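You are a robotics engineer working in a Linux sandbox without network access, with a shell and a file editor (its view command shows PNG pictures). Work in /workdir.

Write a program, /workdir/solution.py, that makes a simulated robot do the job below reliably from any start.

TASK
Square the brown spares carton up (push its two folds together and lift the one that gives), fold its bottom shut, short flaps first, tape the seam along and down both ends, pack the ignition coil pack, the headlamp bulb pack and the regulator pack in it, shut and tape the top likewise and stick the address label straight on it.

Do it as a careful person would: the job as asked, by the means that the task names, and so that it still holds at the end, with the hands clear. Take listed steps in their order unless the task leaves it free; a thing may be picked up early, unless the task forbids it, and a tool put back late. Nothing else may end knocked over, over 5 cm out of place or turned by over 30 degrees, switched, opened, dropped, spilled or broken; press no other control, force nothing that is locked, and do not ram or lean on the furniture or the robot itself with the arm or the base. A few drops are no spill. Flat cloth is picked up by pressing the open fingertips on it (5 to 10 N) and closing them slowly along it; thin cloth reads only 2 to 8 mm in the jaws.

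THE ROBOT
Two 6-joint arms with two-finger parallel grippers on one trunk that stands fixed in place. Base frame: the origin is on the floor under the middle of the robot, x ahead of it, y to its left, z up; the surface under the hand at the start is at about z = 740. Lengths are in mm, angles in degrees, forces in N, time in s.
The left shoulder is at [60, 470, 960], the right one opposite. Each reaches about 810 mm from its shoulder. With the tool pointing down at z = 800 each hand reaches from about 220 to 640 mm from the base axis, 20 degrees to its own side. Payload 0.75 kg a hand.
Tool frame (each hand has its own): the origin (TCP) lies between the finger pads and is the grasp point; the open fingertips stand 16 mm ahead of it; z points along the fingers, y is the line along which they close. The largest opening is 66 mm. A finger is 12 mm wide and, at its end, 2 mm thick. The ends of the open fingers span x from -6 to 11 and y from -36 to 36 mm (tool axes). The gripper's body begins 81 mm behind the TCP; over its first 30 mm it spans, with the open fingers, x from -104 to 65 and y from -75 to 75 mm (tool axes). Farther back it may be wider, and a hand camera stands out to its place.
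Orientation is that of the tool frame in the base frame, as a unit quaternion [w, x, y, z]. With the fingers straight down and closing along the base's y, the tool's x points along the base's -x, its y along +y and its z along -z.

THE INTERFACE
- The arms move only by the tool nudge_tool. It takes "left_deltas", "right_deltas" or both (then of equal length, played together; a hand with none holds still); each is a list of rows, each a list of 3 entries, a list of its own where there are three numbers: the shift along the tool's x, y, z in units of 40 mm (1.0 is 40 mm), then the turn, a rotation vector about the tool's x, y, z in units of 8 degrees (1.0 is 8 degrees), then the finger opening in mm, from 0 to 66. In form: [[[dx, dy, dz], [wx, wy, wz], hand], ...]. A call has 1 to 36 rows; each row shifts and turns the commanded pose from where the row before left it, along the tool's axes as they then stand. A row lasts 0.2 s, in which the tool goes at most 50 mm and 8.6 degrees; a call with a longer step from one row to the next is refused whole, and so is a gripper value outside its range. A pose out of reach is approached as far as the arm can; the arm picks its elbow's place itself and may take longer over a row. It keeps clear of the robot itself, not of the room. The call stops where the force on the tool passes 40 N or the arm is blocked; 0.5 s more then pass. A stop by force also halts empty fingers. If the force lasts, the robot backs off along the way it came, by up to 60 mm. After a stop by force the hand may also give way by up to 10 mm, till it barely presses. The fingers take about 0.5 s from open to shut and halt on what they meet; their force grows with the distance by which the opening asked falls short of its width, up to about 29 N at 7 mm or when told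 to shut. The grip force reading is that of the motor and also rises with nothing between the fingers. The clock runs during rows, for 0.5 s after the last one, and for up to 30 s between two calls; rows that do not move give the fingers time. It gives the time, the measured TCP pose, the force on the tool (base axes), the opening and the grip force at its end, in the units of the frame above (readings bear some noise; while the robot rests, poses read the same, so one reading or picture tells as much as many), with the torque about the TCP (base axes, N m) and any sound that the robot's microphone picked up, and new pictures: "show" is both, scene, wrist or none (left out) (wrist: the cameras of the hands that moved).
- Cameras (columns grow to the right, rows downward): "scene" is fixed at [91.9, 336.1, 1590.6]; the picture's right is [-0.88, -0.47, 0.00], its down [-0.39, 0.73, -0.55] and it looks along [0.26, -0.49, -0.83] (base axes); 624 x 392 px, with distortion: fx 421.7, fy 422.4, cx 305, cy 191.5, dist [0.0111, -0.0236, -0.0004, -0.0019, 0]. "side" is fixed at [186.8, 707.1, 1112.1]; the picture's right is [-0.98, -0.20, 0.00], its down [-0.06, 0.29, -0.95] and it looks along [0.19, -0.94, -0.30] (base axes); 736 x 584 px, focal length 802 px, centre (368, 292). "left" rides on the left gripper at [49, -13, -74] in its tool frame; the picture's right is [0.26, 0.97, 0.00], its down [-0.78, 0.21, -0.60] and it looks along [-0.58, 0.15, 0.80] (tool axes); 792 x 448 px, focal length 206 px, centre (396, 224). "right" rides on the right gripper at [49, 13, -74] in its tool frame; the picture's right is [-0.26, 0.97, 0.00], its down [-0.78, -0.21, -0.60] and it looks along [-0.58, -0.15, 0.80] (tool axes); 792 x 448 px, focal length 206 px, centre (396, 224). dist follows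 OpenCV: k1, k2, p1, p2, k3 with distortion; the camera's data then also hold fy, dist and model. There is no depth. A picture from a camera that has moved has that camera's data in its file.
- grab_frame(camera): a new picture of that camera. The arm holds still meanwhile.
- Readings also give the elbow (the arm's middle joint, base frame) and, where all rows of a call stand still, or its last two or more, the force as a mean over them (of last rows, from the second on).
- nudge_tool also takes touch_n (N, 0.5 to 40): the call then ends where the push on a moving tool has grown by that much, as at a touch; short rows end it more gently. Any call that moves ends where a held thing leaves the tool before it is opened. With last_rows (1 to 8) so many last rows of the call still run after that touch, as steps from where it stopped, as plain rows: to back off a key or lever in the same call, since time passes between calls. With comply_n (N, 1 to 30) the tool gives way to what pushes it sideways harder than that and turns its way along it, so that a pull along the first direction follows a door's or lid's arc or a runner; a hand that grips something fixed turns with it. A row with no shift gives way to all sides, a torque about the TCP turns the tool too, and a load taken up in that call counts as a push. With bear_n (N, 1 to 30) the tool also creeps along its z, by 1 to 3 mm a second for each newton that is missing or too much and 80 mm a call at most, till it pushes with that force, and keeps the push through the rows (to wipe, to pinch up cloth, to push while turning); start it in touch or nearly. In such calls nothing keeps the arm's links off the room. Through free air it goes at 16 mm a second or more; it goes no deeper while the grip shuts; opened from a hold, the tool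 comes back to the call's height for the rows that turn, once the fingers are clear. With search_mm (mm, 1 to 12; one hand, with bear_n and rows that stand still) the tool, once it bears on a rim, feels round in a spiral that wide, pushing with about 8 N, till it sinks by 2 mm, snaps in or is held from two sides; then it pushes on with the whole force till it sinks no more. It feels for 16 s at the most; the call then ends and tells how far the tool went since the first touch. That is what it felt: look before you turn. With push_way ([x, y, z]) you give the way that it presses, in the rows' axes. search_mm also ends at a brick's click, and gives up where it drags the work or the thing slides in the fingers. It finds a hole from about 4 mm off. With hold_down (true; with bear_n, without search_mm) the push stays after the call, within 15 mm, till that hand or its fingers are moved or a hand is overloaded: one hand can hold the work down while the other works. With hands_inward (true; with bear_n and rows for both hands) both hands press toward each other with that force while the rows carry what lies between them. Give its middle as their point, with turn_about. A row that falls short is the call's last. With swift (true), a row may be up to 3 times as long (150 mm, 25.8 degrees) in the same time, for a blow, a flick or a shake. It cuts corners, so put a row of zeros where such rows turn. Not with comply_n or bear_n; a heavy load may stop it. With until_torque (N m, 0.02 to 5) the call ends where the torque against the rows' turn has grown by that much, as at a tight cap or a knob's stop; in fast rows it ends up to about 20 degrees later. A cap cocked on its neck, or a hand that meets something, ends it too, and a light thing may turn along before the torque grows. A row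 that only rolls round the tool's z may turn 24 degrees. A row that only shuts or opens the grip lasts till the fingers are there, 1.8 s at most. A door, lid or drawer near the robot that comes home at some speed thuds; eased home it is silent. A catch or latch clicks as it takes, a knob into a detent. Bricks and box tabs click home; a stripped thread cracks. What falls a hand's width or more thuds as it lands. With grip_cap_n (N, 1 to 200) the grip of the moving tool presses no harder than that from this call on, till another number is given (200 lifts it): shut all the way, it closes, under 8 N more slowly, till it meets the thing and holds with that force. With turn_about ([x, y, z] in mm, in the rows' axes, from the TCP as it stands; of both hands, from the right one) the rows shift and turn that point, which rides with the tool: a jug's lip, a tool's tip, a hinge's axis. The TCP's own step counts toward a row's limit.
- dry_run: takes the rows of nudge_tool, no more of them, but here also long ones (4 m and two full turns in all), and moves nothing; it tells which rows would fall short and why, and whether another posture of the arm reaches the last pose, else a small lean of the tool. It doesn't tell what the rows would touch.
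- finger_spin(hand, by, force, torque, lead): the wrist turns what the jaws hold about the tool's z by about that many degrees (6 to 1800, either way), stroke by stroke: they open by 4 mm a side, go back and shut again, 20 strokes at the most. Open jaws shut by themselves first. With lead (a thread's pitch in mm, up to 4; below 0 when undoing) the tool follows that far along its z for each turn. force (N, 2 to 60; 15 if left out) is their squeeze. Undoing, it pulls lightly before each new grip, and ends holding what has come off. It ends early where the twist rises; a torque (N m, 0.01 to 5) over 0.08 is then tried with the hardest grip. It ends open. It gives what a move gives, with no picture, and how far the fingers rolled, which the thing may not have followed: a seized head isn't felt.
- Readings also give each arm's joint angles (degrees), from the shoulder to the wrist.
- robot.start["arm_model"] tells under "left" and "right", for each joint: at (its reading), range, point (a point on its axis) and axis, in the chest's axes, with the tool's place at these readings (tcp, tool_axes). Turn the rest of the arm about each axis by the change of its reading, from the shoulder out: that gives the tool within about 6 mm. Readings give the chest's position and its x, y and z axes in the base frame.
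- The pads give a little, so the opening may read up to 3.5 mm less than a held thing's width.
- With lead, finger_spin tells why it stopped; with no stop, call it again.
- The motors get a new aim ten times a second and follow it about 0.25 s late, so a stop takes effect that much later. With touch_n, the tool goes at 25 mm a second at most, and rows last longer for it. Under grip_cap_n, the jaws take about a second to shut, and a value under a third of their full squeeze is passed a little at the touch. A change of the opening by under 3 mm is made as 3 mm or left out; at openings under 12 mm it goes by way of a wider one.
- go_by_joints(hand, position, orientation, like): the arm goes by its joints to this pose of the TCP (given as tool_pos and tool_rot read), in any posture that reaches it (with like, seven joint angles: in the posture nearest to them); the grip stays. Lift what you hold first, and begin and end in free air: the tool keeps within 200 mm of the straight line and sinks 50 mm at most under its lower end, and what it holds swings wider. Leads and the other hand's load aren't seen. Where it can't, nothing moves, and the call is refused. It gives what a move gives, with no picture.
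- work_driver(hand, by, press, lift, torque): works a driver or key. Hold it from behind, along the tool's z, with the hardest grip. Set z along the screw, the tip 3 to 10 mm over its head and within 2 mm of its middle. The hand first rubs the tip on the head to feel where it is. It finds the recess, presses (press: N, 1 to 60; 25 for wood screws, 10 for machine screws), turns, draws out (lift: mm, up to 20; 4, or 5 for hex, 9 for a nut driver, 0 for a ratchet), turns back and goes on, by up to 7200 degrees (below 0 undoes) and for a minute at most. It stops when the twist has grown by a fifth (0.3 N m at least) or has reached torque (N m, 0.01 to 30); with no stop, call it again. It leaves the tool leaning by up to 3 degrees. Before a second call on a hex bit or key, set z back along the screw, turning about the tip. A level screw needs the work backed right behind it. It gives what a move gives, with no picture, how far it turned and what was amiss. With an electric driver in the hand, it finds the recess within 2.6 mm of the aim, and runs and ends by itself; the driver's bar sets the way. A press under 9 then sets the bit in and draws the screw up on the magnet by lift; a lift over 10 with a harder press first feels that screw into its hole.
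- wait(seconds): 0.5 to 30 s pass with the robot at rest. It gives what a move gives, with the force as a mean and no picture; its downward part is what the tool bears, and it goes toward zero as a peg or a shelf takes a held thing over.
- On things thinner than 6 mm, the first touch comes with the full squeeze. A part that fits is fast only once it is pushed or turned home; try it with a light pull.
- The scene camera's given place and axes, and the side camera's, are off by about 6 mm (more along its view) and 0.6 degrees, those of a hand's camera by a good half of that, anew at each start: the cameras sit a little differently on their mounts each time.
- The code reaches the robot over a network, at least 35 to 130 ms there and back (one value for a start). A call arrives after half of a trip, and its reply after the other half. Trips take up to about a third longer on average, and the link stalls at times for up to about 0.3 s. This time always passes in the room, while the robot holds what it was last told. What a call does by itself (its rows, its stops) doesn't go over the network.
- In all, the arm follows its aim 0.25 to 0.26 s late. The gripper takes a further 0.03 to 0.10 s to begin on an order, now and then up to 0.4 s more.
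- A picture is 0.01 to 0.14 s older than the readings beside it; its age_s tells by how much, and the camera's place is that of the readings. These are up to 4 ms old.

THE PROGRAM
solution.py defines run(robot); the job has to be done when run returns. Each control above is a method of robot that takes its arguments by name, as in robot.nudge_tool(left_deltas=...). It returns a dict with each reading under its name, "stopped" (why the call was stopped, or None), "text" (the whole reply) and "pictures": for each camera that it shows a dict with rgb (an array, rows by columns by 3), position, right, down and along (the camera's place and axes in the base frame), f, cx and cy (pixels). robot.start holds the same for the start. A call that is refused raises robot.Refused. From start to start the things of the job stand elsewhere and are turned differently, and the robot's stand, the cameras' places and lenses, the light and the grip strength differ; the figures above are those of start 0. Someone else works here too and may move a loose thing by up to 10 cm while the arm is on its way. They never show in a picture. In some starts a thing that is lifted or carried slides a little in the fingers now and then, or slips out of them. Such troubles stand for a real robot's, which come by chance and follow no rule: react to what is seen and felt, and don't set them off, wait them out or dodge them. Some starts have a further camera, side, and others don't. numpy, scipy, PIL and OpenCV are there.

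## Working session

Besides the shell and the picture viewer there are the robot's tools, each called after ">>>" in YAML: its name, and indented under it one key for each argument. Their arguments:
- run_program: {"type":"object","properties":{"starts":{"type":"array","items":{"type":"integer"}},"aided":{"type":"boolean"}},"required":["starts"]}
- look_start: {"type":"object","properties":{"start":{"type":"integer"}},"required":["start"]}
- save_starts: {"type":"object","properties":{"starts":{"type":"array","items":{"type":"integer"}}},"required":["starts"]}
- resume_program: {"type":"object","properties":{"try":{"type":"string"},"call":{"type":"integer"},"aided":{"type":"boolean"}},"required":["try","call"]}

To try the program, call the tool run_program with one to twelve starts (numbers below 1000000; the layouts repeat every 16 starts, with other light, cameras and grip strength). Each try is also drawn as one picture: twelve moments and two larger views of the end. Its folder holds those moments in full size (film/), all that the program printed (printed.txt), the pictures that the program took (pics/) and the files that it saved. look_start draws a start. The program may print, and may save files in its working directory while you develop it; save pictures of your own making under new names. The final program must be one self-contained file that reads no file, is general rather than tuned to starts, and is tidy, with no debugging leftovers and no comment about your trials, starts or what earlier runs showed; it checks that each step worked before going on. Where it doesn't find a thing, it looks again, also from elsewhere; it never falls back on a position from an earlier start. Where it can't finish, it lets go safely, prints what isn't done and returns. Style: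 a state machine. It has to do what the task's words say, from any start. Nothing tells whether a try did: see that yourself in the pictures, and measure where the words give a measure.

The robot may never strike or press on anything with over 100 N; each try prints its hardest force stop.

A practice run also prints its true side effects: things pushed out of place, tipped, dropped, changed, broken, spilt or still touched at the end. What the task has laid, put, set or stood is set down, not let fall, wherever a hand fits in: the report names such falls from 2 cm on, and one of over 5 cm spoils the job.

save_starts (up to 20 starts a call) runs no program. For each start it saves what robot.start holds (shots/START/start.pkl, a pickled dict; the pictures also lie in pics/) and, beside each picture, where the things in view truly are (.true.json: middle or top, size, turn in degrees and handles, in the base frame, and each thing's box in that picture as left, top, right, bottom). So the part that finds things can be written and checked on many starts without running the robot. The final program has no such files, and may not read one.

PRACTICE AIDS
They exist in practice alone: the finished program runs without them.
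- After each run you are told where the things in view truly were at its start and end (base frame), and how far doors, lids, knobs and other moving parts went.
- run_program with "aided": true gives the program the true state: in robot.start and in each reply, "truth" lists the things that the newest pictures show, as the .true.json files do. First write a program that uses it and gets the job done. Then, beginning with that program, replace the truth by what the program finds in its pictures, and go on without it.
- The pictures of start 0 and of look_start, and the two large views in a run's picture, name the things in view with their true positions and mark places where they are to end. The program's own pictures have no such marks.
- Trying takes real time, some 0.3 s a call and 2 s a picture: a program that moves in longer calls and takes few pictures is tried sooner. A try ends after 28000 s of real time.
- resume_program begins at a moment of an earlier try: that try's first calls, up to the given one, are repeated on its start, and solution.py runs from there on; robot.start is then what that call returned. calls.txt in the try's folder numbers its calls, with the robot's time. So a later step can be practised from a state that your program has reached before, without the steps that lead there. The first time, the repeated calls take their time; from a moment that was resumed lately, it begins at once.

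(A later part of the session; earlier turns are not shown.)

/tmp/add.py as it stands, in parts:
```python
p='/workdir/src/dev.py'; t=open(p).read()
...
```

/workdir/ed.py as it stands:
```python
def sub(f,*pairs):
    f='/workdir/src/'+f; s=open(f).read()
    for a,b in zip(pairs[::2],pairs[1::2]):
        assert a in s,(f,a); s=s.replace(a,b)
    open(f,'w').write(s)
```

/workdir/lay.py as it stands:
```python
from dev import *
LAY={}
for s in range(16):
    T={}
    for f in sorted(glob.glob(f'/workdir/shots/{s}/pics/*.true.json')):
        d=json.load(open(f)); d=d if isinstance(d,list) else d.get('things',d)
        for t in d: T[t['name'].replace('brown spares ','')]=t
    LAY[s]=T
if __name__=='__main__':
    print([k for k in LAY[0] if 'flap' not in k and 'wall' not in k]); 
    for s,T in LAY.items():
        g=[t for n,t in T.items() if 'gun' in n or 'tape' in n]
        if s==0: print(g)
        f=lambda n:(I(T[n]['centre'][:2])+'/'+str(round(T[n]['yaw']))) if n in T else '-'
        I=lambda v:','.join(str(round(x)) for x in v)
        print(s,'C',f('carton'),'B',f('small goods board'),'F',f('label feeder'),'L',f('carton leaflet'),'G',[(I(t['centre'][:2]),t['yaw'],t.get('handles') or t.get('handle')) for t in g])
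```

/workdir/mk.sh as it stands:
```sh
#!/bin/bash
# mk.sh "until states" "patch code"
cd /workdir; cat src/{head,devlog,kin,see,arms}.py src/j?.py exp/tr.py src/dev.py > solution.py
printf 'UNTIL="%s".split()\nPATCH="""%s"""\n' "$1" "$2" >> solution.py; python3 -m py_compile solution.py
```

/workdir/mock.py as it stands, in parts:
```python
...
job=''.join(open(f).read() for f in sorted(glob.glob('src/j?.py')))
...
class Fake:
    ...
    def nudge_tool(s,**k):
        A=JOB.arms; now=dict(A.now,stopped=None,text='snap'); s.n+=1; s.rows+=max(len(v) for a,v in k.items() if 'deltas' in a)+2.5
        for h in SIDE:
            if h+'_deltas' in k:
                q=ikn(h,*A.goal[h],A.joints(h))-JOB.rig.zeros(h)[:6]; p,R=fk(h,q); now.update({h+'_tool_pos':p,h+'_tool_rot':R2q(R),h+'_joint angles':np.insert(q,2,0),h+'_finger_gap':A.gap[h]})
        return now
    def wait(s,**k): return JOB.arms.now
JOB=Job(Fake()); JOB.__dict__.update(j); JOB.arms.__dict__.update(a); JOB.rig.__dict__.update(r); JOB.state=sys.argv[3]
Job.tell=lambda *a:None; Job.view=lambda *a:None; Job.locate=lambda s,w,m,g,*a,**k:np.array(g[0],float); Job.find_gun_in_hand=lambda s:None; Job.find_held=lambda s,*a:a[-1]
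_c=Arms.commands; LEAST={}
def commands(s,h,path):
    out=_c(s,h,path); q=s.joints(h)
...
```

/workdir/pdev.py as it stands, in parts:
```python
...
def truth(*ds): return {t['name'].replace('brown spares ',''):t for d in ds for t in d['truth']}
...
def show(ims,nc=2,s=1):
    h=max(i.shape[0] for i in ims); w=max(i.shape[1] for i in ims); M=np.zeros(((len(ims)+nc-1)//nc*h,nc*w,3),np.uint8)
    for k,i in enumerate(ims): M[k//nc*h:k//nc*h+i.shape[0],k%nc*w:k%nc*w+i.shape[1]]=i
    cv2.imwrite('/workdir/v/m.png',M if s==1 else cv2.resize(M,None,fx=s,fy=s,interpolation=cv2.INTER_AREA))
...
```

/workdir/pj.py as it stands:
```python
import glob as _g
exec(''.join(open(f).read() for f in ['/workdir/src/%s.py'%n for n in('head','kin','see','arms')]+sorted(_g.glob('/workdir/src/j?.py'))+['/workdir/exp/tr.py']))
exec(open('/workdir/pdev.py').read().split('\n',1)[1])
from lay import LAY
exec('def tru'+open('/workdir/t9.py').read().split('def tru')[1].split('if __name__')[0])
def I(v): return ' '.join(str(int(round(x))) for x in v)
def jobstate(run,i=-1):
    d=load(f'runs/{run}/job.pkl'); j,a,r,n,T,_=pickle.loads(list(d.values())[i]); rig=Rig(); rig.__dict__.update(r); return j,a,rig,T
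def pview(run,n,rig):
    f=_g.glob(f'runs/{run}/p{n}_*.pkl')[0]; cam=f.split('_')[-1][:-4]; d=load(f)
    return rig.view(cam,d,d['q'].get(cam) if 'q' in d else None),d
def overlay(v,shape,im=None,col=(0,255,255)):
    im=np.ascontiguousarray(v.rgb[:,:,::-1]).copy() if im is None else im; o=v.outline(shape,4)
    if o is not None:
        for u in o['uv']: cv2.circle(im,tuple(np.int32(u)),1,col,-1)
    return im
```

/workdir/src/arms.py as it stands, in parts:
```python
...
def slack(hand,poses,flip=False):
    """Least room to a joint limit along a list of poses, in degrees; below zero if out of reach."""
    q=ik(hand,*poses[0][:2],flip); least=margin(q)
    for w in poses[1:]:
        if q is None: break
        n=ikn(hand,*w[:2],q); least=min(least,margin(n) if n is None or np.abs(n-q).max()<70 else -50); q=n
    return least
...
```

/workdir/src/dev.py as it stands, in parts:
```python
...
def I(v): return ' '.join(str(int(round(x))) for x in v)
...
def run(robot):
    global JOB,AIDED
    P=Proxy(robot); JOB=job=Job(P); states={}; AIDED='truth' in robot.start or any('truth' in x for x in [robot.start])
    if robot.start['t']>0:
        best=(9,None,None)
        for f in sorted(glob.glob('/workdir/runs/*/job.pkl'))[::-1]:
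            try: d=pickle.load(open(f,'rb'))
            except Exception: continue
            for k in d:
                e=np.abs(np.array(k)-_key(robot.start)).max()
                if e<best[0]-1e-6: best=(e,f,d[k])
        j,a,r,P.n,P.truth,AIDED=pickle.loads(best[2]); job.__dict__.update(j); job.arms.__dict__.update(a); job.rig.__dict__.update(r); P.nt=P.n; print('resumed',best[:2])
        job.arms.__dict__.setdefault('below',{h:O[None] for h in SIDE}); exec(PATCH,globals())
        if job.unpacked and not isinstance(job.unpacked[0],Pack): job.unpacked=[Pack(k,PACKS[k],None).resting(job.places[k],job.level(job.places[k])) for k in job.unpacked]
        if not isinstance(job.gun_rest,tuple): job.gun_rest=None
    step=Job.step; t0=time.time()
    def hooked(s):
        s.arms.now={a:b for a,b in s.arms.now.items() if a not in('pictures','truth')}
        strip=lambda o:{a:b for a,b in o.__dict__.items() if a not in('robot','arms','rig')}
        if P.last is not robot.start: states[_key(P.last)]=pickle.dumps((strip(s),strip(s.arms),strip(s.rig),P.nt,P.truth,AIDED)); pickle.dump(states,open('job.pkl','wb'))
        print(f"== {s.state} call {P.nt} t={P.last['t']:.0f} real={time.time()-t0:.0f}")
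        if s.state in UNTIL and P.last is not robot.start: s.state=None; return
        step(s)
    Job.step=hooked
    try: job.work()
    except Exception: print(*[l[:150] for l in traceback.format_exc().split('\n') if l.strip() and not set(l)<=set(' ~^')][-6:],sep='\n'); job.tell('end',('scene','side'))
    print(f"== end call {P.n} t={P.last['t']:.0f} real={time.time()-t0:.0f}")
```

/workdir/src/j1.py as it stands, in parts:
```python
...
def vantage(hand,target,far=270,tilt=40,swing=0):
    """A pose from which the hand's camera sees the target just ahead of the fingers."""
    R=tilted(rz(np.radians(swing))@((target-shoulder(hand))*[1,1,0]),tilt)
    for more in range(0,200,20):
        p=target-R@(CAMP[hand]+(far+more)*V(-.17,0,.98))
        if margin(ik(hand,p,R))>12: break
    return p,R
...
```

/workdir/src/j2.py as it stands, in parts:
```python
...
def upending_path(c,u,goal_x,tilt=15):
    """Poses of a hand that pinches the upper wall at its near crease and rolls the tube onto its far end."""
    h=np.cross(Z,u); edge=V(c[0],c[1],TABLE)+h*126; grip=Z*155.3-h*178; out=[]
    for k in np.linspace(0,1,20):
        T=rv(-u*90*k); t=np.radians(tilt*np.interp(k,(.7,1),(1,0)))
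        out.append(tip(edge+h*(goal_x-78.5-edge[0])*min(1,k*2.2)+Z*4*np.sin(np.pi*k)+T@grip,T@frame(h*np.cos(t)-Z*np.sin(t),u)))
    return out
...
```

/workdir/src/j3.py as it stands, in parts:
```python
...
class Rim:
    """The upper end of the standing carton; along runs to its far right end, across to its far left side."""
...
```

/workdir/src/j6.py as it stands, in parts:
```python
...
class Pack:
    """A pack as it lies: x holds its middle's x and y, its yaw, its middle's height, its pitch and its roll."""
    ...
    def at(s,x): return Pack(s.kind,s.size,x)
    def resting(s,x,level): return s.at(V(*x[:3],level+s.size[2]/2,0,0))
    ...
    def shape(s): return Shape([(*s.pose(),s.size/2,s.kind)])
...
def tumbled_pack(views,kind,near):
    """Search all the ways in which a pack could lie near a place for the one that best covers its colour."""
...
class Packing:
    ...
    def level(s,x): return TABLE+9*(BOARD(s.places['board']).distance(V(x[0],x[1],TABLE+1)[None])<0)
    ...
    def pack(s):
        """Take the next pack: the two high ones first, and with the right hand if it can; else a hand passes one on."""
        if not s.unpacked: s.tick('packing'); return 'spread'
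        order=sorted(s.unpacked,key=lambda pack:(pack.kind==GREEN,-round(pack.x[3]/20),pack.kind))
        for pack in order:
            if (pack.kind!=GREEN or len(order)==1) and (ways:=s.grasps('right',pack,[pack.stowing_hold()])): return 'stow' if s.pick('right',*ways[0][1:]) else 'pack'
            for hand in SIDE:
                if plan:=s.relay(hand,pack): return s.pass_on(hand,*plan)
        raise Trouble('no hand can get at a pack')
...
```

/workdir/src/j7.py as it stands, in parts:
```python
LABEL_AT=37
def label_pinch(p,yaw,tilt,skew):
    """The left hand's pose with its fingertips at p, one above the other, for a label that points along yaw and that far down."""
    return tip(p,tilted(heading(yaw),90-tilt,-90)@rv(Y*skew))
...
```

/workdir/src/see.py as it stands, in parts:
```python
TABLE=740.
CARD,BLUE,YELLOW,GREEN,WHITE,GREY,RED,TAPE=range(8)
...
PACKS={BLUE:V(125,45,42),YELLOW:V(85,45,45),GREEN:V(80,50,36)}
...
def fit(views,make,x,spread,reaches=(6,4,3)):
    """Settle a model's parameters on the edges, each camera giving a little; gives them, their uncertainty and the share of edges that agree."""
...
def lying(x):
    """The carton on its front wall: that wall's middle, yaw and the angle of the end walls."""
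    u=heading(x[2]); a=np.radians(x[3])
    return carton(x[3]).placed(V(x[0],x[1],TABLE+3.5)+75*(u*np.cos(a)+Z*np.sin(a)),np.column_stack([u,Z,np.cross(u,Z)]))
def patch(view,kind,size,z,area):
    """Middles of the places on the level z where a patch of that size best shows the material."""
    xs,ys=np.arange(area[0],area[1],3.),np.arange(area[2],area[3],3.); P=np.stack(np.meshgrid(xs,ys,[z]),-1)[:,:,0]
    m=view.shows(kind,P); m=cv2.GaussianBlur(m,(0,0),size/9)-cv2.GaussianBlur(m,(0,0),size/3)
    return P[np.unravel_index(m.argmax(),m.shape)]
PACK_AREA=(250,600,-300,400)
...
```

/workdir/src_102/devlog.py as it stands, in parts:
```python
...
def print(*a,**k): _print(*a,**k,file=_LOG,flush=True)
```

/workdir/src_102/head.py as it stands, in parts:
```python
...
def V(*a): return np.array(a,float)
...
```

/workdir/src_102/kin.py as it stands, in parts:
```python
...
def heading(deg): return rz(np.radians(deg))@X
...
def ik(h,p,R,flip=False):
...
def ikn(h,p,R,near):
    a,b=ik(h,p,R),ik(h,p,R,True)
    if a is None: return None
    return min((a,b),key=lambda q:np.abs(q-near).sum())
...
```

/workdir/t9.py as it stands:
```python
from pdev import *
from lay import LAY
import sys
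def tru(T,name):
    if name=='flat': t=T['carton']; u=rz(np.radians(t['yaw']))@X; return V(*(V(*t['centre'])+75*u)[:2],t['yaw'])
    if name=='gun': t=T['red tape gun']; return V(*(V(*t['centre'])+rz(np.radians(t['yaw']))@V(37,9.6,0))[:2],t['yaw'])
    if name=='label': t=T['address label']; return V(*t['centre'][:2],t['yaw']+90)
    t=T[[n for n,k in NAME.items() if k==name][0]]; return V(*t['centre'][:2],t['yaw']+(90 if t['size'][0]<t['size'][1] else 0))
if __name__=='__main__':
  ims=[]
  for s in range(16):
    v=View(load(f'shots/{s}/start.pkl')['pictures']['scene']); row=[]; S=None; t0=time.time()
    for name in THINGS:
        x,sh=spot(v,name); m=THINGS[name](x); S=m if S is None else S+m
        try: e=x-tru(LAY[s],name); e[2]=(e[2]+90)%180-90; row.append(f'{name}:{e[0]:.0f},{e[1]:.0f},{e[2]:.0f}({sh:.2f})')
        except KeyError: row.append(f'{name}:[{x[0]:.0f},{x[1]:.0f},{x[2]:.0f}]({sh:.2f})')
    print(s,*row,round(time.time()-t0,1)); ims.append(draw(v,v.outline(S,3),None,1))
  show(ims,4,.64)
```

```bash
cd /workdir && python3 - <<'E'
from ed import sub
sub('j6.py',"key=lambda pack:(pack.kind==GREEN,-round(pack.x[3]/20),pack.kind))","key=lambda pack:(pack.x[3]<TABLE+40,pack.kind))","the two high ones first, and with","the flattest one last, and with")
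sub('dev.py',"strip=lambda o:{a:b for","strip=lambda o:{a:[(p.kind,p.size,p.x) for p in b] if a=='unpacked' else b for",
"        if job.unpacked and not isinstance(job.unpacked[0],Pack): job.unpacked=[Pack(k,PACKS[k],None).resting(job.places[k],job.level(job.places[k])) for k in job.unpacked]\n",
"        job.unpacked=[Pack(*k) if isinstance(k,tuple) else Pack(k,PACKS[k],None).resting(job.places[k],job.level(job.places[k])) for k in job.unpacked]\n")
s=open('mock.py').read()
s=s.replace("JOB.state=sys.argv[3]\n","JOB.state=sys.argv[3]\nJOB.unpacked=[Pack(*k) if isinstance(k,tuple) else Pack(k,PACKS[k],None).resting(JOB.places[k],JOB.level(JOB.places[k])) for k in JOB.unpacked]\nif not isinstance(JOB.gun_rest,tuple): JOB.gun_rest=None\n")
s=s.replace("Job.view=lambda *a:None;","Job.view=lambda *a:type('v',(),{'shows':lambda s,k,p:np.ones(p.shape[:-1])})();").replace("Job.find_gun_in_hand=lambda s:None","Job.find_gun_in_hand=lambda s:True").replace("h+'_finger_gap':A.gap[h]","h+'_finger_gap':A.gap[h] or 22")
open('mock.py','w').write(s)
E
for r in 102_start2 102_start9 102_start15; do python3 mock.py $r 1 draw_near 70 2>&1 | grep -v -E 'warn|^gave|^plan|^goal|cover|inside' | cut -c1-110 | awk '{printf "%s; ", $0} END{print ""}' | sed -E "s/calls [0-9]+ t [0-9]+ //g; s/'//g; s/left/L/g; s/right/R/g; s/jump/j/g; s/stand/s/g" | cut -c1-2600; done
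cat > o18.py <<'E'
from pj import *
import time
j,a,rig,T=jobstate('102_start14'); views=[pview('102_start14',n,rig) for n in(297,299)]; T=truth(*[d for v,d in views]); views=[v for v,d in views]
print({k:(t['centre'],t['yaw'],t.get('tilt')) for k,t in T.items() if 'pack' in k})
t=time.time(); near=patch(views[0],BLUE,60,TABLE+35,PACK_AREA); p=tumbled_pack(views,BLUE,near); print(near,I(p.x),p.size,time.time()-t)
x,_,share=fit(views,lambda x:p.at(x).shape(),p.x,(6,6,6,6,6,6),(8,6,4,3)); print(I(x),_,share)
show([overlay(v,p.at(x).shape()) for v in views])
E
python3 o18.py
```

```text
draw_near {}; square {L: 11, j: 7, s: 94, R: 38}; upend {R: 31, j: 9, s: 16}; place_box {R: 25, j: 5, s: 99}; short_flaps {L: 29, j: 12, s: 79, R: 11}; crease_short {R: 11, j: 11, s: 99, L: 43}; crease_short {R: 48, j: 5, s: 65, L: 65}; long_flaps {L: 33, j: 10, s: 87, R: 47}; take_gun {R: 25, j: 6, s: 88}; aim_gun {R: 24, j: 10, s: 99, L: 39}; hold_flaps {L: 35, j: 4, s: 84}; tape {R: 52, j: 7, s: 99}; tape_on {L: 32, j: 12, s: 84, R: 18}; cut {R: 25, j: 2, s: 99, L: 32}; put_gun {L: 34, j: 8, s: 87, R: 18}; check_tape {L: 50, j: 7, s: 99, R: 31}; swing {L: 34, j: 7, s: 83, R: 35}; flip {L: 24, j: 11, s: 90, R: 13}; shift_box {R: 24, j: 10, s: 99, L: 45}; place_box {R: 29, j: 5, s: 66}; relay L 6 392 219 178 770 0 0 [15.  0. 20.] 450 10 0 761 0 0; pack {L: 12, j: 8, s: 99, R: 50}; pack {R: 7, j: 8, s: 99, L: 19}; stow {R: 15, j: 7, s: 72}; pack {R: 10, j: 7, s: 64, L: 50}; stow {R: 17, j: 6, s: 81}; relay L 15 432 110 268 767 0 0 [15.  0. 20.] 350 90 60 767 0 0; pack {L: 26, j: 8, s: 55, R: 50}; pack {R: 16, j: 7, s: 50, L: 35}; stow {R: 23, j: 7, s: 77}; pack {}; spread {R: 28, j: 6, s: 99, L: 50}; short_flaps {L: 26, j: 10, s: 36, R: 34}; crease_short {R: 37, j: 10, s: 99, L: 50}; crease_short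 {R: 44, j: 5, s: 44, L: 71}; long_flaps {L: 25, j: 10, s: 54, R: 39}; take_gun {R: 25, j: 5, s: 88}; aim_gun {R: 24, j: 11, s: 99, L: 35}; hold_flaps {L: 28, j: 3, s: 38}; tape {R: 62, j: 6, s: 99}; tape_on {L: 23, j: 12, s: 38, R: 25}; cut {R: 31, j: 2, s: 80, L: 23}; put_gun {L: 27, j: 5, s: 87, R: 23}; check_tape {L: 49, j: 5, s: 99, R: 34}; take_label {L: 21, j: 8, s: 69}; lay_label | A.approach(L=[at(45,40),at(45,25),at(45,10)]); approach | s.play({h:s.line(h,[w],step) for h,w in zip(ways,points)}); play | aims={h:s.commands(h,v) for h,v in paths.items()}; commands | ; commands | if margin(n)<0: raise OutOfReach(fthe {h} hand cannot reach {np.round(w[0])}); OutOfReach(the L hand cannot reach [ 386. -138.  960.]); 
draw_near {}; square {L: 7, j: 13, s: 23, R: 41}; upend | A.play({h:path},()); A.path(h,[(A.pose(h)[0]+Z*2,)],free=()); s.tell(); path | def path(s,h,points,step=30,turn=6,free=SIDE): s.play({h:s.line(h,points,step,turn)},free); play | aims={h:s.commands(h,v) for h,v in paths.items()}; commands | ; commands | if margin(n)<0: raise OutOfReach(fthe {h} hand cannot reach {np.round(w[0])}); OutOfReach(the R hand cannot reach [ 478. -223.  936.]); 
draw_near {}; square {L: 7, j: 7, s: 99, R: 31}; upend {R: 37, j: 9, s: 18}; place_box {R: 25, j: 5, s: 99}; short_flaps {L: 29, j: 12, s: 79, R: 11}; crease_short {R: 11, j: 11, s: 99, L: 43}; crease_short {R: 48, j: 5, s: 65, L: 65}; long_flaps {L: 33, j: 10, s: 87, R: 47}; take_gun {R: 6, j: 9, s: 62}; aim_gun {R: 5, j: 10, s: 99, L: 39}; hold_flaps {L: 35, j: 4, s: 84}; tape {R: 52, j: 7, s: 99}; tape_on {L: 32, j: 12, s: 84, R: 18}; cut {R: 25, j: 2, s: 99, L: 32}; put_gun {L: 34, j: 9, s: 64, R: 4}; check_tape {L: 50, j: 9, s: 99, R: 7}; swing {L: 38, j: 7, s: 83, R: 35}; flip {L: 27, j: 12, s: 90, R: 13}; shift_box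 {R: 27, j: 11, s: 99, L: 48}; place_box {R: 31, j: 4, s: 66}; relay L 14 422 263 -25 770 0 0 [15.  0. 20.] 330 50 300 761 0 0; pack {L: 35, j: 7, s: 40, R: 50}; pack {R: 15, j: 8, s: 63, L: 45}; stow {R: 22, j: 8, s: 72}; relay L 14 336 184 65 772 0 0 [15.  0. 20.] 310 70 60 762 0 0; pack {L: 27, j: 10, s: 23, R: 50}; pack {R: 23, j: 8, s: 24, L: 35}; stow {R: 31, j: 6, s: 60}; relay L 13 417 146 65 767 0 0 [15.  0. 20.] 350 50 20 758 0 0; pack {L: 26, j: 8, s: 61, R: 50}; pack {R: 18, j: 5, s: 55, L: 35}; stow {R: 26, j: 7, s: 82}; pack {}; spread {R: 28, j: 6, s: 99, L: 50}; short_flaps {L: 26, j: 10, s: 36, R: 34}; crease_short {R: 37, j: 10, s: 99, L: 50}; crease_short {R: 44, j: 5, s: 44, L: 71}; long_flaps {L: 25, j: 10, s: 54, R: 39}; take_gun {R: 6, j: 9, s: 62}; aim_gun {R: 5, j: 11, s: 99, L: 35}; hold_flaps {L: 28, j: 3, s: 38}; tape {R: 62, j: 6, s: 99}; tape_on {L: 23, j: 12, s: 38, R: 25}; cut {R: 31, j: 2, s: 80, L: 23}; put_gun {L: 27, j: 9, s: 64, R: 5}; check_tape {L: 49, j: 9, s: 99, R: 8}; take_label {L: 25, j: 8, s: 71}; lay_label {L: 25, j: 6, s: 24, R: 38}; press_label {R: 40, j: 4, s: 99}; check_label | A=s.arms; rim=Rim(s.places[box],s.end); A.play({h:A.over(h,*vantage(h,rim.c,260,20),900,66) fo; over | return s.line(h,[first+(None,O)]+[up(*w)+(gap,) for w in s.arc(h,*up(p,R),flip,first)]+[(p,R,gap)],40,7; arc | if q0 is None or margin(q1)<0: raise OutOfReach(fthe {h} hand cannot reach {np.round(p)}); OutOfReach(the L hand cannot reach [ 327.  -43. 1170.]); 
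{'ignition coil pack': ([385.0, 195.0, 797.0], -79.0, 29), 'headlamp bulb pack': ([330.0, 129.0, 771.0], -88.0, 0), 'regulator pack': ([427.0, 136.0, 767.0], -88.0, 0)}
[394. 186. 775.] 377 196 20 796 34 -2 [125.  45.  42.] 0.9111948013305664
378 195 22 801 30 3 [1.1 1.2 0.7 1.2 0.7 0.6] 0.34931809183966606
```

View /workdir/v/m.png

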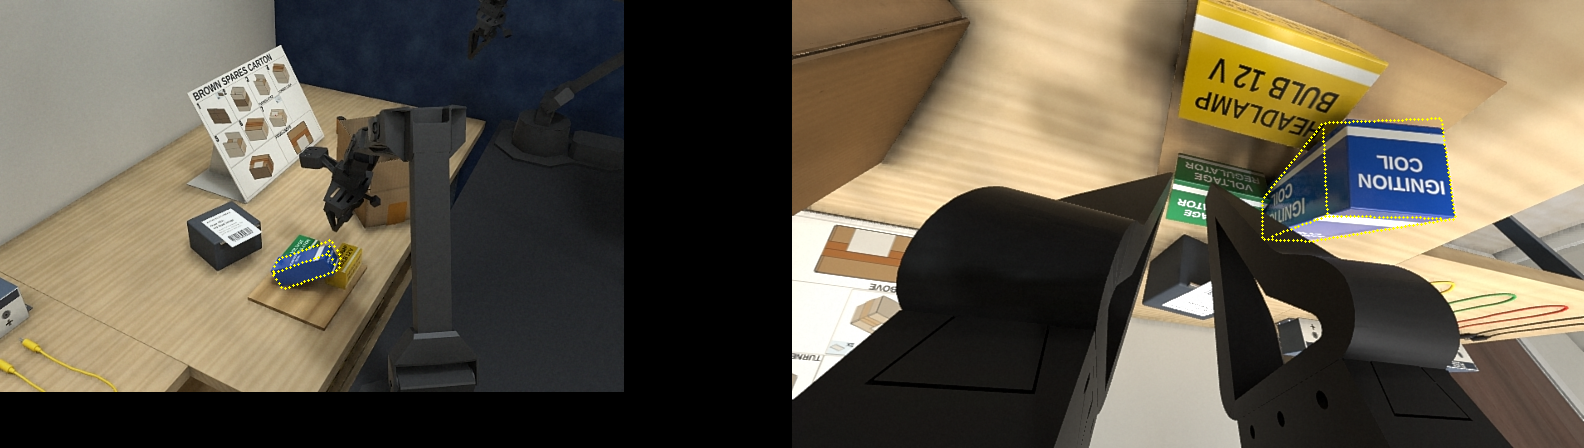

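```bash
cd /workdir && cat > o19.py <<'E'
from pj import *
for y in(-100,-170,-240,-300,-350):
    print(y,[round(slack('right',upending_path(lying(V(400,y,yaw,83)).C[3],heading(yaw),400))) for yaw in range(-120,-60,5)])
P=upending_path(lying(V(405,-230,-79,83)).C[3],heading(-79),400); q=ik('right',*P[0])
for w in P[::2]: q=ikn('right',*w,q); print(I(q),end=' | ')
print()
for skew in range(-24,25,6):
    rim=Rim(V(380,-180,-46,90),'top')
    def at(angle,up=0,back=0):
        t=np.radians(angle); return label_pinch(rim.at(57-96*np.cos(t)-back,LABEL_AT,3.5+96*np.sin(t)+up),rim.yaw,np.interp(angle,(5,35),(28,20)),skew)
    P=[at(45,55),at(45,40),at(45,10)]+[at(a) for a in(45,30,15,4)]+[at(4,4,15),at(4,6,45),at(4,40,90)]; q=ik('left',*P[0]); o=[]
    for w in P: q=ikn('left',*w,q); o.append(I(q[3:]))
    print(skew,round(slack('left',P)),' | '.join(o[::2]))
j,a,rig,T=jobstate('102_start2'); print(j['skew'],j['places']['label'],j['places']['box'])
E
python3 o19.py
```

```text
-100 [25, 28, 32, 32, 30, 29, 28, 27, 25, 23, 21, 17]
-170 [35, 37, 40, 41, 40, 39, 39, 38, 36, 32, 29, 26]
-240 [41, 44, 47, 44, 40, 35, 30, 26, 22, 19, 17, 14]
-300 [45, 42, 37, 32, 28, 24, 19, 16, 13, 10, 7, -50]
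-350 [37, 32, 28, 23, 19, 15, 11, 8, 6, -50, -50, -50]
62 12 154 -125 66 78 | 64 -6 153 -108 50 55 | 64 -18 149 -82 42 25 | 62 -24 143 -56 42 -2 | 58 -25 136 -37 48 -23 | 49 -19 127 -21 52 -42 | 41 -8 114 -10 59 -56 | 36 3 102 -5 66 -64 | 33 12 92 -2 70 -68 | 30 22 82 -1 74 -70 | 
-24 15 113 15 160 | 130 18 142 | 139 21 133 | 131 18 143 | 145 22 129
-18 3 137 8 137 | 156 13 118 | 162 16 112 | 155 13 121 | 166 18 110
-12 9 -146 6 61 | -163 11 79 | -166 15 83 | -165 11 83 | -165 17 84
-6 26 -106 12 22 | -128 15 46 | -137 18 55 | -128 14 48 | -138 19 59
0 25 -93 20 11 | -109 21 28 | -117 23 37 | -108 20 29 | -118 24 42
6 24 -87 28 5 | -98 28 18 | -104 29 26 | -96 27 19 | -104 30 30
12 21 -82 36 1 | -90 36 11 | -95 36 18 | -88 35 12 | -95 37 22
18 18 -79 44 -2 | -85 43 6 | -89 44 12 | -82 42 7 | -88 44 17
24 14 -77 52 -6 | -81 51 1 | -84 51 7 | -78 50 2 | -83 51 12
12 [584.6 199.7 -27.9] [ 363.4 -185.8  -48.5   93.3   89.9   89.7   90.    90. ]
```

```bash
cd /workdir && python3 - <<'E'
from ed import sub
sub('j7.py','vantage(h,rim.c,260,20)','vantage(h,rim.c,300)')
E
python3 mock.py 102_start15 1 draw_near 70 2>&1 | tail -4 | cut -c1-200; ./mk.sh '' ''
```

```text
press_label calls 302 t 658 {'right': 40, 'jump': 4, 'stand': 99}
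check_label calls 303 t 662 {'left': 47, 'jump': 13, 'stand': 69, 'right': 37}
The job is done.
finish calls 304 t 667 {'left': 50, 'jump': 5, 'stand': 99, 'right': 37}
```

>>> run_program:
  starts: [12,13,14,20,21,22,23,24]
  aided: true

```text
start 12: the program crashed; ended at 213 s after 155 calls; force stops 0; side effects: pk gun is still touched; picture: runs/103_start12/film.png
truly, at the start (base frame, mm): brown spares carton middle [426.0, -217.0, 742.0], turned -80.0 degrees; ignition coil pack middle [378.0, 177.0, 770.0], turned -87.0 degrees; brown spares carton inside top [382.0, -225.0, 818.0], turned -80.0 degrees; headlamp bulb pack middle [340.0, 66.0, 771.0], turned -87.0 degrees; regulator pack middle [430.0, 72.0, 767.0], turned -87.0 degrees; address label middle [552.0, 95.0, 815.0], turned -76.0 degrees; small goods board middle [382.0, 109.0, 744.0], turned -87.0 degrees; brown spares carton front bottom flap middle [338.0, -233.0, 742.0], turned to 0.0 degrees (shut 90.0, open 0.0); brown spares carton back bottom flap middle [365.0, -380.0, 751.0], turned to 0.0 degrees (shut 90.0, open 0.0); brown spares carton left bottom flap middle [336.0, -198.0, 748.0], turned to 0.0 degrees (shut 90.0, open 0.0); brown spares carton back wall middle [453.0, -364.0, 751.0], turned to 178.0 degrees (shut 90.0, open 0.0); brown spares carton left wall middle [419.0, -182.0, 748.0], turned to 2.0 degrees (shut 90.0, open 0.0); label feeder middle [577.0, 101.0, 777.0], turned -76.0 degrees; brown spares carton right bottom flap middle [376.0, -414.0, 744.0], turned to -0.0 degrees (shut 90.0, open 0.0); brown spares carton right wall middle [459.0, -399.0, 744.0], turned to 2.0 degrees (shut 90.0, open 0.0); brown spares carton front top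 flap middle [513.0, -201.0, 742.0], turned to 0.0 degrees (shut 90.0, open 0.0)
truly, at the end (base frame, mm): brown spares carton middle [300.0, -231.0, 866.0], turned -44.0 degrees; ignition coil pack middle [378.0, 177.0, 770.0], turned -87.0 degrees; brown spares carton inside top [354.0, -176.0, 911.0], turned -44.0 degrees; headlamp bulb pack middle [340.0, 66.0, 771.0], turned -87.0 degrees; regulator pack middle [430.0, 72.0, 767.0], turned -87.0 degrees; address label middle [552.0, 95.0, 815.0], turned -76.0 degrees; red tape gun middle [549.0, -613.0, 894.0], turned 19.0 degrees; brown spares carton back bottom flap middle [392.0, -145.0, 943.0], turned to 46.8 degrees (shut 90.0, open 0.0); brown spares carton back wall middle [411.0, -125.0, 866.0], turned to 92.6 degrees (shut 90.0, open 0.0); brown spares carton left bottom flap middle [302.0, -128.0, 910.0], turned to 94.2 degrees (shut 90.0, open 0.0); brown spares carton front bottom flap middle [319.0, -212.0, 944.0], turned to 44.8 degrees (shut 90.0, open 0.0); brown spares carton right bottom flap middle [410.0, -228.0, 909.0], turned to 96.3 degrees (shut 90.0, open 0.0); brown spares carton left wall middle [275.0, -100.0, 866.0], turned to 87.4 degrees (shut 90.0, open 0.0); brown spares carton back top flap middle [411.0, -125.0, 778.0], turned to 1.6 degrees (shut 90.0, open 0.0); brown spares carton right wall middle [437.0, -255.0, 866.0], turned to 87.4 degrees (shut 90.0, open 0.0); brown spares carton left top flap middle [275.0, -100.0, 782.0], turned to 0.0 degrees (shut 90.0, open 0.0)
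truly, parts that move: brown spares carton front bottom flap turns from 90 (shut) to 0 (open) degrees: 0 at the start, 0 to 90.4 on the way, 44.8 at the end; brown spares carton back bottom flap turns from 90 (shut) to 0 (open) degrees: 0 at the start, -8.9 to 90.1 on the way, 46.8 at the end; brown spares carton left bottom flap turns from 90 (shut) to 0 (open) degrees: 0 at the start, 0 to 172 on the way, 94.2 at the end; brown spares carton back wall turns from 90 (shut) to 0 (open) degrees: 178 at the start, 45 to 178 on the way, 92.6 at the end; brown spares carton left wall turns from 90 (shut) to 0 (open) degrees: 2 at the start, 2 to 135 on the way, 87.4 at the end; brown spares carton right bottom flap turns from 90 (shut) to 0 (open) degrees: -0 at the start, -0 to 172 on the way, 96.3 at the end; brown spares carton right wall turns from 90 (shut) to 0 (open) degrees: 2 at the start, 2 to 135 on the way, 87.4 at the end; brown spares carton front top flap turns from 90 (shut) to 0 (open) degrees: 0 at the start, 0 to 1.3 on the way, 0.6 at the end
olution.py", line 1240, in run
    try: job.work()
         ~~~~~~~~^^
  File "solution.py", line 1147, in work
    s.step()
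    ~~~~~~^^
  File "solution.py", line 1238, in hooked
    step(s)
    ~~~~^^^
  File "solution.py", line 1138, in step
    try: s.state=getattr(s,s.state)()
                 ~~~~~~~~~~~~~~~~~~^^
  File "solution.py", line 801, in take_gun
    s.gun_rest=s.gun_rest or (*A.pose(h),seen); A.carry(h,3); A.play({h:gun_lift(*A.pose(h),seen[2])},()); s.tell('g1',('scene',h))
                                                                                                           ~~~~~~^^^^^^^^^^^^^^^^^^
  File "solution.py", line 1207, in _tell
    g=T['red tape gun']; rim=Rim(s.places['box'],s.end); p,R=A.pose('right'); d=unit(V(*g['centre'])-g['handles'][0]); G0=R@gun_in_hand(getattr(s,'held',V(20,0,0,0,0,0)))[1]
                                                                                                                            ~~~~~~~~~~~^^^^^^^^^^^^^^^^^^^^^^^^^^^^^^^^^^^
  File "solution.py", line 786, in gun_in_hand
    G=tilted(X,x[0],0).T@rv((x[1],0,x[2])); return Z*16-G@(GUN_GRIP+x[3:6]),G
               ~^^^
TypeError: 'NoneType' object is not subscriptable

During handling of the above exception, another exception occurred:

Traceback (most recent call last):
  File "solution.py", line 1241, in run
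    except Exception: print(*[l[:150] for l in traceback.format_exc().split('\n') if l.strip() and not set(l)<=set(' ~^')][-6:],sep='\n'); job.tell('end',('scene','side'))
                                                                                                                                           ~~~~~~~~^^^^^^^^^^^^^^^^^^^^^^^^
  File "solution.py", line 1207, in _tell
    g=T['red tape gun']; rim=Rim(s.places['box'],s.end); p,R=A.pose('right'); d=unit(V(*g['centre'])-g['handles'][0]); G0=R@gun_in_hand(getattr(s,'held',V(20,0,0,0,0,0)))[1]
                                                                                                                            ~~~~~~~~~~~^^^^^^^^^^^^^^^^^^^^^^^^^^^^^^^^^^^
  File "solution.py", line 786, in gun_in_hand
    G=tilted(X,x[0],0).T@rv((x[1],0,x[2])); return Z*16-G@(GUN_GRIP+x[3:6]),G
               ~^^^
TypeError: 'NoneType' object is not subscriptable

start 13: the program crashed; ended at 242 s after 166 calls; force stops 0; side effects: pk gun is still touched; picture: runs/103_start13/film.png
truly, at the start (base frame, mm): brown spares carton middle [468.0, -155.0, 742.0], turned -80.0 degrees; ignition coil pack middle [391.0, 176.0, 770.0], turned -100.0 degrees; brown spares carton inside top [424.0, -163.0, 818.0], turned -80.0 degrees; headlamp bulb pack middle [328.0, 78.0, 771.0], turned -100.0 degrees; regulator pack middle [417.0, 62.0, 767.0], turned -100.0 degrees; address label middle [569.0, 112.0, 815.0], turned -116.0 degrees; small goods board middle [380.0, 109.0, 744.0], turned -100.0 degrees; brown spares carton front bottom flap middle [380.0, -170.0, 742.0], turned to 0.0 degrees (shut 90.0, open 0.0); brown spares carton left bottom flap middle [378.0, -135.0, 748.0], turned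 to 0.0 degrees (shut 90.0, open 0.0); brown spares carton back bottom flap middle [406.0, -318.0, 751.0], turned to 0.0 degrees (shut 90.0, open 0.0); brown spares carton left wall middle [461.0, -120.0, 748.0], turned to 2.0 degrees (shut 90.0, open 0.0); label feeder middle [593.0, 100.0, 777.0], turned -116.0 degrees; brown spares carton back wall middle [494.0, -302.0, 751.0], turned to 178.0 degrees (shut 90.0, open 0.0); brown spares carton left top flap middle [545.0, -105.0, 748.0], turned to 0.0 degrees (shut 90.0, open 0.0); brown spares carton front top flap middle [555.0, -139.0, 742.0], turned to 0.0 degrees (shut 90.0, open 0.0); brown spares carton back top flap middle [581.0, -287.0, 751.0], turned to 0.0 degrees (shut 90.0, open 0.0)
truly, at the end (base frame, mm): brown spares carton middle [307.0, -242.0, 866.0], turned -41.0 degrees; ignition coil pack middle [391.0, 176.0, 770.0], turned -100.0 degrees; brown spares carton inside top [357.0, -185.0, 911.0], turned -41.0 degrees; headlamp bulb pack middle [328.0, 78.0, 771.0], turned -100.0 degrees; regulator pack middle [421.0, 71.0, 767.0], turned -100.0 degrees; address label middle [569.0, 112.0, 815.0], turned -116.0 degrees; red tape gun middle [515.0, -547.0, 890.0], turned 3.0 degrees; brown spares carton back bottom flap middle [395.0, -152.0, 943.0], turned to 46.3 degrees (shut 90.0, open 0.0); brown spares carton back wall middle [413.0, -131.0, 866.0], turned to 92.6 degrees (shut 90.0, open 0.0); brown spares carton left bottom flap middle [303.0, -139.0, 910.0], turned to 94.3 degrees (shut 90.0, open 0.0); brown spares carton front bottom flap middle [325.0, -222.0, 944.0], turned to 45.3 degrees (shut 90.0, open 0.0); brown spares carton right bottom flap middle [416.0, -234.0, 910.0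], turned to 94.4 degrees (shut 90.0, open 0.0); brown spares carton left wall middle [276.0, -113.0, 866.0], turned to 87.4 degrees (shut 90.0, open 0.0); brown spares carton right wall middle [444.0, -260.0, 866.0], turned to 87.4 degrees (shut 90.0, open 0.0); brown spares carton back top flap middle [413.0, -131.0, 778.0], turned to 0.2 degrees (shut 90.0, open 0.0); brown spares carton left top flap middle [276.0, -113.0, 782.0], turned to -0.0 degrees (shut 90.0, open 0.0)
truly, parts that move: brown spares carton front bottom flap turns from 90 (shut) to 0 (open) degrees: 0 at the start, 0 to 90.4 on the way, 45.3 at the end; brown spares carton left bottom flap turns from 90 (shut) to 0 (open) degrees: 0 at the start, 0 to 172 on the way, 94.3 at the end; brown spares carton back bottom flap turns from 90 (shut) to 0 (open) degrees: 0 at the start, -9.1 to 90.4 on the way, 46.3 at the end; brown spares carton left wall turns from 90 (shut) to 0 (open) degrees: 2 at the start, 2 to 135 on the way, 87.4 at the end; brown spares carton back wall turns from 90 (shut) to 0 (open) degrees: 178 at the start, 45 to 178 on the way, 92.6 at the end; brown spares carton left top flap turns from 90 (shut) to 0 (open) degrees: 0 at the start, 0 to 0 on the way, -0 at the end; brown spares carton front top flap turns from 90 (shut) to 0 (open) degrees: 0 at the start, -0.8 to 1.3 on the way, 0.8 at the end; brown spares carton back top flap turns from 90 (shut) to 0 (open) degrees: 0 at the start, 0 to 2.3 on the way, 0.2 at the end
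olution.py", line 1240, in run
    try: job.work()
         ~~~~~~~~^^
  File "solution.py", line 1147, in work
    s.step()
    ~~~~~~^^
  File "solution.py", line 1238, in hooked
    step(s)
    ~~~~^^^
  File "solution.py", line 1138, in step
    try: s.state=getattr(s,s.state)()
                 ~~~~~~~~~~~~~~~~~~^^
  File "solution.py", line 801, in take_gun
    s.gun_rest=s.gun_rest or (*A.pose(h),seen); A.carry(h,3); A.play({h:gun_lift(*A.pose(h),seen[2])},()); s.tell('g1',('scene',h))
                                                                                                           ~~~~~~^^^^^^^^^^^^^^^^^^
  File "solution.py", line 1207, in _tell
    g=T['red tape gun']; rim=Rim(s.places['box'],s.end); p,R=A.pose('right'); d=unit(V(*g['centre'])-g['handles'][0]); G0=R@gun_in_hand(getattr(s,'held',V(20,0,0,0,0,0)))[1]
                                                                                                                            ~~~~~~~~~~~^^^^^^^^^^^^^^^^^^^^^^^^^^^^^^^^^^^
  File "solution.py", line 786, in gun_in_hand
    G=tilted(X,x[0],0).T@rv((x[1],0,x[2])); return Z*16-G@(GUN_GRIP+x[3:6]),G
               ~^^^
TypeError: 'NoneType' object is not subscriptable

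During handling of the above exception, another exception occurred:

Traceback (most recent call last):
  File "solution.py", line 1241, in run
    except Exception: print(*[l[:150] for l in traceback.format_exc().split('\n') if l.strip() and not set(l)<=set(' ~^')][-6:],sep='\n'); job.tell('end',('scene','side'))
                                                                                                                                           ~~~~~~~~^^^^^^^^^^^^^^^^^^^^^^^^
  File "solution.py", line 1207, in _tell
    g=T['red tape gun']; rim=Rim(s.places['box'],s.end); p,R=A.pose('right'); d=unit(V(*g['centre'])-g['handles'][0]); G0=R@gun_in_hand(getattr(s,'held',V(20,0,0,0,0,0)))[1]
                                                                                                                            ~~~~~~~~~~~^^^^^^^^^^^^^^^^^^^^^^^^^^^^^^^^^^^
  File "solution.py", line 786, in gun_in_hand
    G=tilted(X,x[0],0).T@rv((x[1],0,x[2])); return Z*16-G@(GUN_GRIP+x[3:6]),G
               ~^^^
TypeError: 'NoneType' object is not subscriptable

start 14: the program crashed; ended at 272 s after 219 calls; force stops 0; side effects: pk gun is still touched; picture: runs/103_start14/film.png
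truly, at the start (base frame, mm): brown spares carton middle [458.0, -138.0, 742.0], turned -85.0 degrees; ignition coil pack middle [382.0, 248.0, 770.0], turned -90.0 degrees; brown spares carton inside top [414.0, -142.0, 818.0], turned -85.0 degrees; headlamp bulb pack middle [337.0, 140.0, 771.0], turned -90.0 degrees; regulator pack middle [427.0, 140.0, 767.0], turned -90.0 degrees; address label middle [571.0, 178.0, 815.0], turned -110.0 degrees; brown spares carton left bottom flap middle [370.0, -110.0, 748.0], turned to 0.0 degrees (shut 90.0, open 0.0); brown spares carton front bottom flap middle [370.0, -146.0, 742.0], turned to 0.0 degrees (shut 90.0, open 0.0); brown spares carton left wall middle [455.0, -103.0, 748.0], turned to 2.0 degrees (shut 90.0, open 0.0); small goods board middle [382.0, 180.0, 744.0], turned -90.0 degrees; brown spares carton back bottom flap middle [383.0, -295.0, 751.0], turned to 0.0 degrees (shut 90.0, open 0.0); brown spares carton left top flap middle [540.0, -95.0, 748.0], turned to 0.0 degrees (shut 90.0, open 0.0); brown spares carton back wall middle [472.0, -287.0, 751.0], turned to 178.0 degrees (shut 90.0, open 0.0); brown spares carton front top flap middle [547.0, -130.0, 742.0], turned to 0.0 degrees (shut 90.0, open 0.0); brown spares carton back top flap middle [560.0, -279.0, 751.0], turned to 0.0 degrees (shut 90.0, open 0.0); label feeder middle [596.0, 169.0, 777.0], turned -110.0 degrees
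truly, at the end (base frame, mm): brown spares carton middle [320.0, -206.0, 866.0], turned -52.0 degrees; ignition coil pack middle [382.0, 248.0, 770.0], turned -90.0 degrees; brown spares carton inside top [381.0, -159.0, 911.0], turned -52.0 degrees; headlamp bulb pack middle [337.0, 140.0, 771.0], turned -90.0 degrees; regulator pack middle [427.0, 140.0, 767.0], turned -90.0 degrees; address label middle [571.0, 178.0, 815.0], turned -110.0 degrees; red tape gun middle [522.0, -466.0, 896.0], turned 34.0 degrees; brown spares carton back bottom flap middle [424.0, -133.0, 944.0], turned to 44.9 degrees (shut 90.0, open 0.0); brown spares carton back wall middle [445.0, -117.0, 866.0], turned to 92.6 degrees (shut 90.0, open 0.0); brown spares carton left bottom flap middle [336.0, -104.0, 911.0], turned to 92.6 degrees (shut 90.0, open 0.0); brown spares carton front bottom flap middle [342.0, -189.0, 944.0], turned to 45.2 degrees (shut 90.0, open 0.0); brown spares carton right bottom flap middle [429.0, -219.0, 911.0], turned to 92.7 degrees (shut 90.0, open 0.0); brown spares carton left wall middle [314.0, -73.0, 866.0], turned to 87.4 degrees (shut 90.0, open 0.0); brown spares carton right wall middle [452.0, -249.0, 866.0], turned to 87.4 degrees (shut 90.0, open 0.0); brown spares carton back top flap middle [445.0, -117.0, 778.0], turned to 1.2 degrees (shut 90.0, open 0.0); brown spares carton right top flap middle [452.0, -250.0, 782.0], turned to -0.0 degrees (shut 90.0, open 0.0)
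truly, parts that move: brown spares carton left bottom flap turns from 90 (shut) to 0 (open) degrees: 0 at the start, 0 to 172 on the way, 92.6 at the end; brown spares carton front bottom flap turns from 90 (shut) to 0 (open) degrees: 0 at the start, -1.5 to 90.4 on the way, 45.2 at the end; brown spares carton left wall turns from 90 (shut) to 0 (open) degrees: 2 at the start, 2 to 135 on the way, 87.4 at the end; brown spares carton back bottom flap turns from 90 (shut) to 0 (open) degrees: 0 at the start, -22.2 to 90.4 on the way, 44.9 at the end; brown spares carton left top flap turns from 90 (shut) to 0 (open) degrees: 0 at the start, 0 to 0 on the way, 0 at the end; brown spares carton back wall turns from 90 (shut) to 0 (open) degrees: 178 at the start, 45 to 178 on the way, 92.6 at the end; brown spares carton front top flap turns from 90 (shut) to 0 (open) degrees: 0 at the start, -4.3 to 2 on the way, 0.2 at the end; brown spares carton back top flap turns from 90 (shut) to 0 (open) degrees: 0 at the start, 0 to 11.3 on the way, 1.2 at the end
olution.py", line 1240, in run
    try: job.work()
         ~~~~~~~~^^
  File "solution.py", line 1147, in work
    s.step()
    ~~~~~~^^
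  File "solution.py", line 1238, in hooked
    step(s)
    ~~~~^^^
  File "solution.py", line 1138, in step
    try: s.state=getattr(s,s.state)()
                 ~~~~~~~~~~~~~~~~~~^^
  File "solution.py", line 801, in take_gun
    s.gun_rest=s.gun_rest or (*A.pose(h),seen); A.carry(h,3); A.play({h:gun_lift(*A.pose(h),seen[2])},()); s.tell('g1',('scene',h))
                                                                                                           ~~~~~~^^^^^^^^^^^^^^^^^^
  File "solution.py", line 1207, in _tell
    g=T['red tape gun']; rim=Rim(s.places['box'],s.end); p,R=A.pose('right'); d=unit(V(*g['centre'])-g['handles'][0]); G0=R@gun_in_hand(getattr(s,'held',V(20,0,0,0,0,0)))[1]
                                                                                                                            ~~~~~~~~~~~^^^^^^^^^^^^^^^^^^^^^^^^^^^^^^^^^^^
  File "solution.py", line 786, in gun_in_hand
    G=tilted(X,x[0],0).T@rv((x[1],0,x[2])); return Z*16-G@(GUN_GRIP+x[3:6]),G
               ~^^^
TypeError: 'NoneType' object is not subscriptable

During handling of the above exception, another exception occurred:

Traceback (most recent call last):
  File "solution.py", line 1241, in run
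    except Exception: print(*[l[:150] for l in traceback.format_exc().split('\n') if l.strip() and not set(l)<=set(' ~^')][-6:],sep='\n'); job.tell('end',('scene','side'))
                                                                                                                                           ~~~~~~~~^^^^^^^^^^^^^^^^^^^^^^^^
  File "solution.py", line 1207, in _tell
    g=T['red tape gun']; rim=Rim(s.places['box'],s.end); p,R=A.pose('right'); d=unit(V(*g['centre'])-g['handles'][0]); G0=R@gun_in_hand(getattr(s,'held',V(20,0,0,0,0,0)))[1]
                                                                                                                            ~~~~~~~~~~~^^^^^^^^^^^^^^^^^^^^^^^^^^^^^^^^^^^
  File "solution.py", line 786, in gun_in_hand
    G=tilted(X,x[0],0).T@rv((x[1],0,x[2])); return Z*16-G@(GUN_GRIP+x[3:6]),G
               ~^^^
TypeError: 'NoneType' object is not subscriptable

start 20: the program crashed; ended at 242 s after 164 calls; force stops 0; side effects: pk gun is still touched; picture: runs/103_start20/film.png
truly, at the start (base frame, mm): brown spares carton middle [420.0, -65.0, 742.0], turned -81.0 degrees; ignition coil pack middle [370.0, 322.0, 770.0], turned -104.0 degrees; brown spares carton inside top [376.0, -72.0, 818.0], turned -81.0 degrees; headlamp bulb pack middle [300.0, 229.0, 771.0], turned -104.0 degrees; regulator pack middle [387.0, 207.0, 767.0], turned -104.0 degrees; address label middle [534.0, 213.0, 815.0], turned -111.0 degrees; brown spares carton left bottom flap middle [331.0, -44.0, 748.0], turned to 0.0 degrees (shut 90.0, open 0.0); brown spares carton front bottom flap middle [333.0, -79.0, 742.0], turned to 0.0 degrees (shut 90.0, open 0.0); small goods board middle [353.0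, 256.0, 744.0], turned -104.0 degrees; brown spares carton left wall middle [415.0, -31.0, 748.0], turned to 2.0 degrees (shut 90.0, open 0.0); label feeder middle [558.0, 204.0, 777.0], turned -111.0 degrees; brown spares carton back bottom flap middle [355.0, -227.0, 751.0], turned to 0.0 degrees (shut 90.0, open 0.0); brown spares carton back wall middle [443.0, -214.0, 751.0], turned to 178.0 degrees (shut 90.0, open 0.0); brown spares carton left top flap middle [499.0, -18.0, 748.0], turned to 0.0 degrees (shut 90.0, open 0.0); brown spares carton front top flap middle [508.0, -52.0, 742.0], turned to 0.0 degrees (shut 90.0, open 0.0); brown spares carton back top flap middle [531.0, -200.0, 751.0], turned to 0.0 degrees (shut 90.0, open 0.0)
truly, at the end (base frame, mm): brown spares carton middle [307.0, -234.0, 866.0], turned -43.0 degrees; ignition coil pack middle [370.0, 322.0, 770.0], turned -104.0 degrees; brown spares carton inside top [359.0, -178.0, 911.0], turned -43.0 degrees; headlamp bulb pack middle [300.0, 229.0, 771.0], turned -104.0 degrees; regulator pack middle [387.0, 207.0, 767.0], turned -104.0 degrees; address label middle [534.0, 213.0, 815.0], turned -111.0 degrees; red tape gun middle [481.0, -439.0, 894.0], turned 13.0 degrees; brown spares carton back bottom flap middle [397.0, -146.0, 943.0], turned to 47.1 degrees (shut 90.0, open 0.0); brown spares carton back wall middle [416.0, -126.0, 866.0], turned to 92.6 degrees (shut 90.0, open 0.0); brown spares carton left bottom flap middle [306.0, -131.0, 911.0], turned to 93.7 degrees (shut 90.0, open 0.0); brown spares carton right wall middle [443.0, -256.0, 866.0], turned to 87.4 degrees (shut 90.0, open 0.0); brown spares carton front bottom flap middle [325.0, -214.0, 944.0],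 turned to 46.0 degrees (shut 90.0, open 0.0); brown spares carton right bottom flap middle [416.0, -229.0, 909.0], turned to 95.8 degrees (shut 90.0, open 0.0); brown spares carton left wall middle [279.0, -104.0, 866.0], turned to 87.4 degrees (shut 90.0, open 0.0); brown spares carton right top flap middle [443.0, -256.0, 782.0], turned to -0.0 degrees (shut 90.0, open 0.0); brown spares carton back top flap middle [415.0, -126.0, 778.0], turned to 1.2 degrees (shut 90.0, open 0.0)
truly, parts that move: brown spares carton left bottom flap turns from 90 (shut) to 0 (open) degrees: 0 at the start, 0 to 172 on the way, 93.7 at the end; brown spares carton front bottom flap turns from 90 (shut) to 0 (open) degrees: 0 at the start, -0.3 to 90.4 on the way, 46 at the end; brown spares carton left wall turns from 90 (shut) to 0 (open) degrees: 2 at the start, 2 to 135 on the way, 87.4 at the end; brown spares carton back bottom flap turns from 90 (shut) to 0 (open) degrees: 0 at the start, -8.8 to 90.3 on the way, 47.1 at the end; brown spares carton back wall turns from 90 (shut) to 0 (open) degrees: 178 at the start, 45 to 178 on the way, 92.6 at the end; brown spares carton left top flap turns from 90 (shut) to 0 (open) degrees: 0 at the start, 0 to 0 on the way, 0 at the end; brown spares carton front top flap turns from 90 (shut) to 0 (open) degrees: 0 at the start, -0.9 to 1.9 on the way, 0.1 at the end; brown spares carton back top flap turns from 90 (shut) to 0 (open) degrees: 0 at the start, -0.2 to 1.9 on the way, 1.2 at the end
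olution.py", line 1240, in run
    try: job.work()
         ~~~~~~~~^^
  File "solution.py", line 1147, in work
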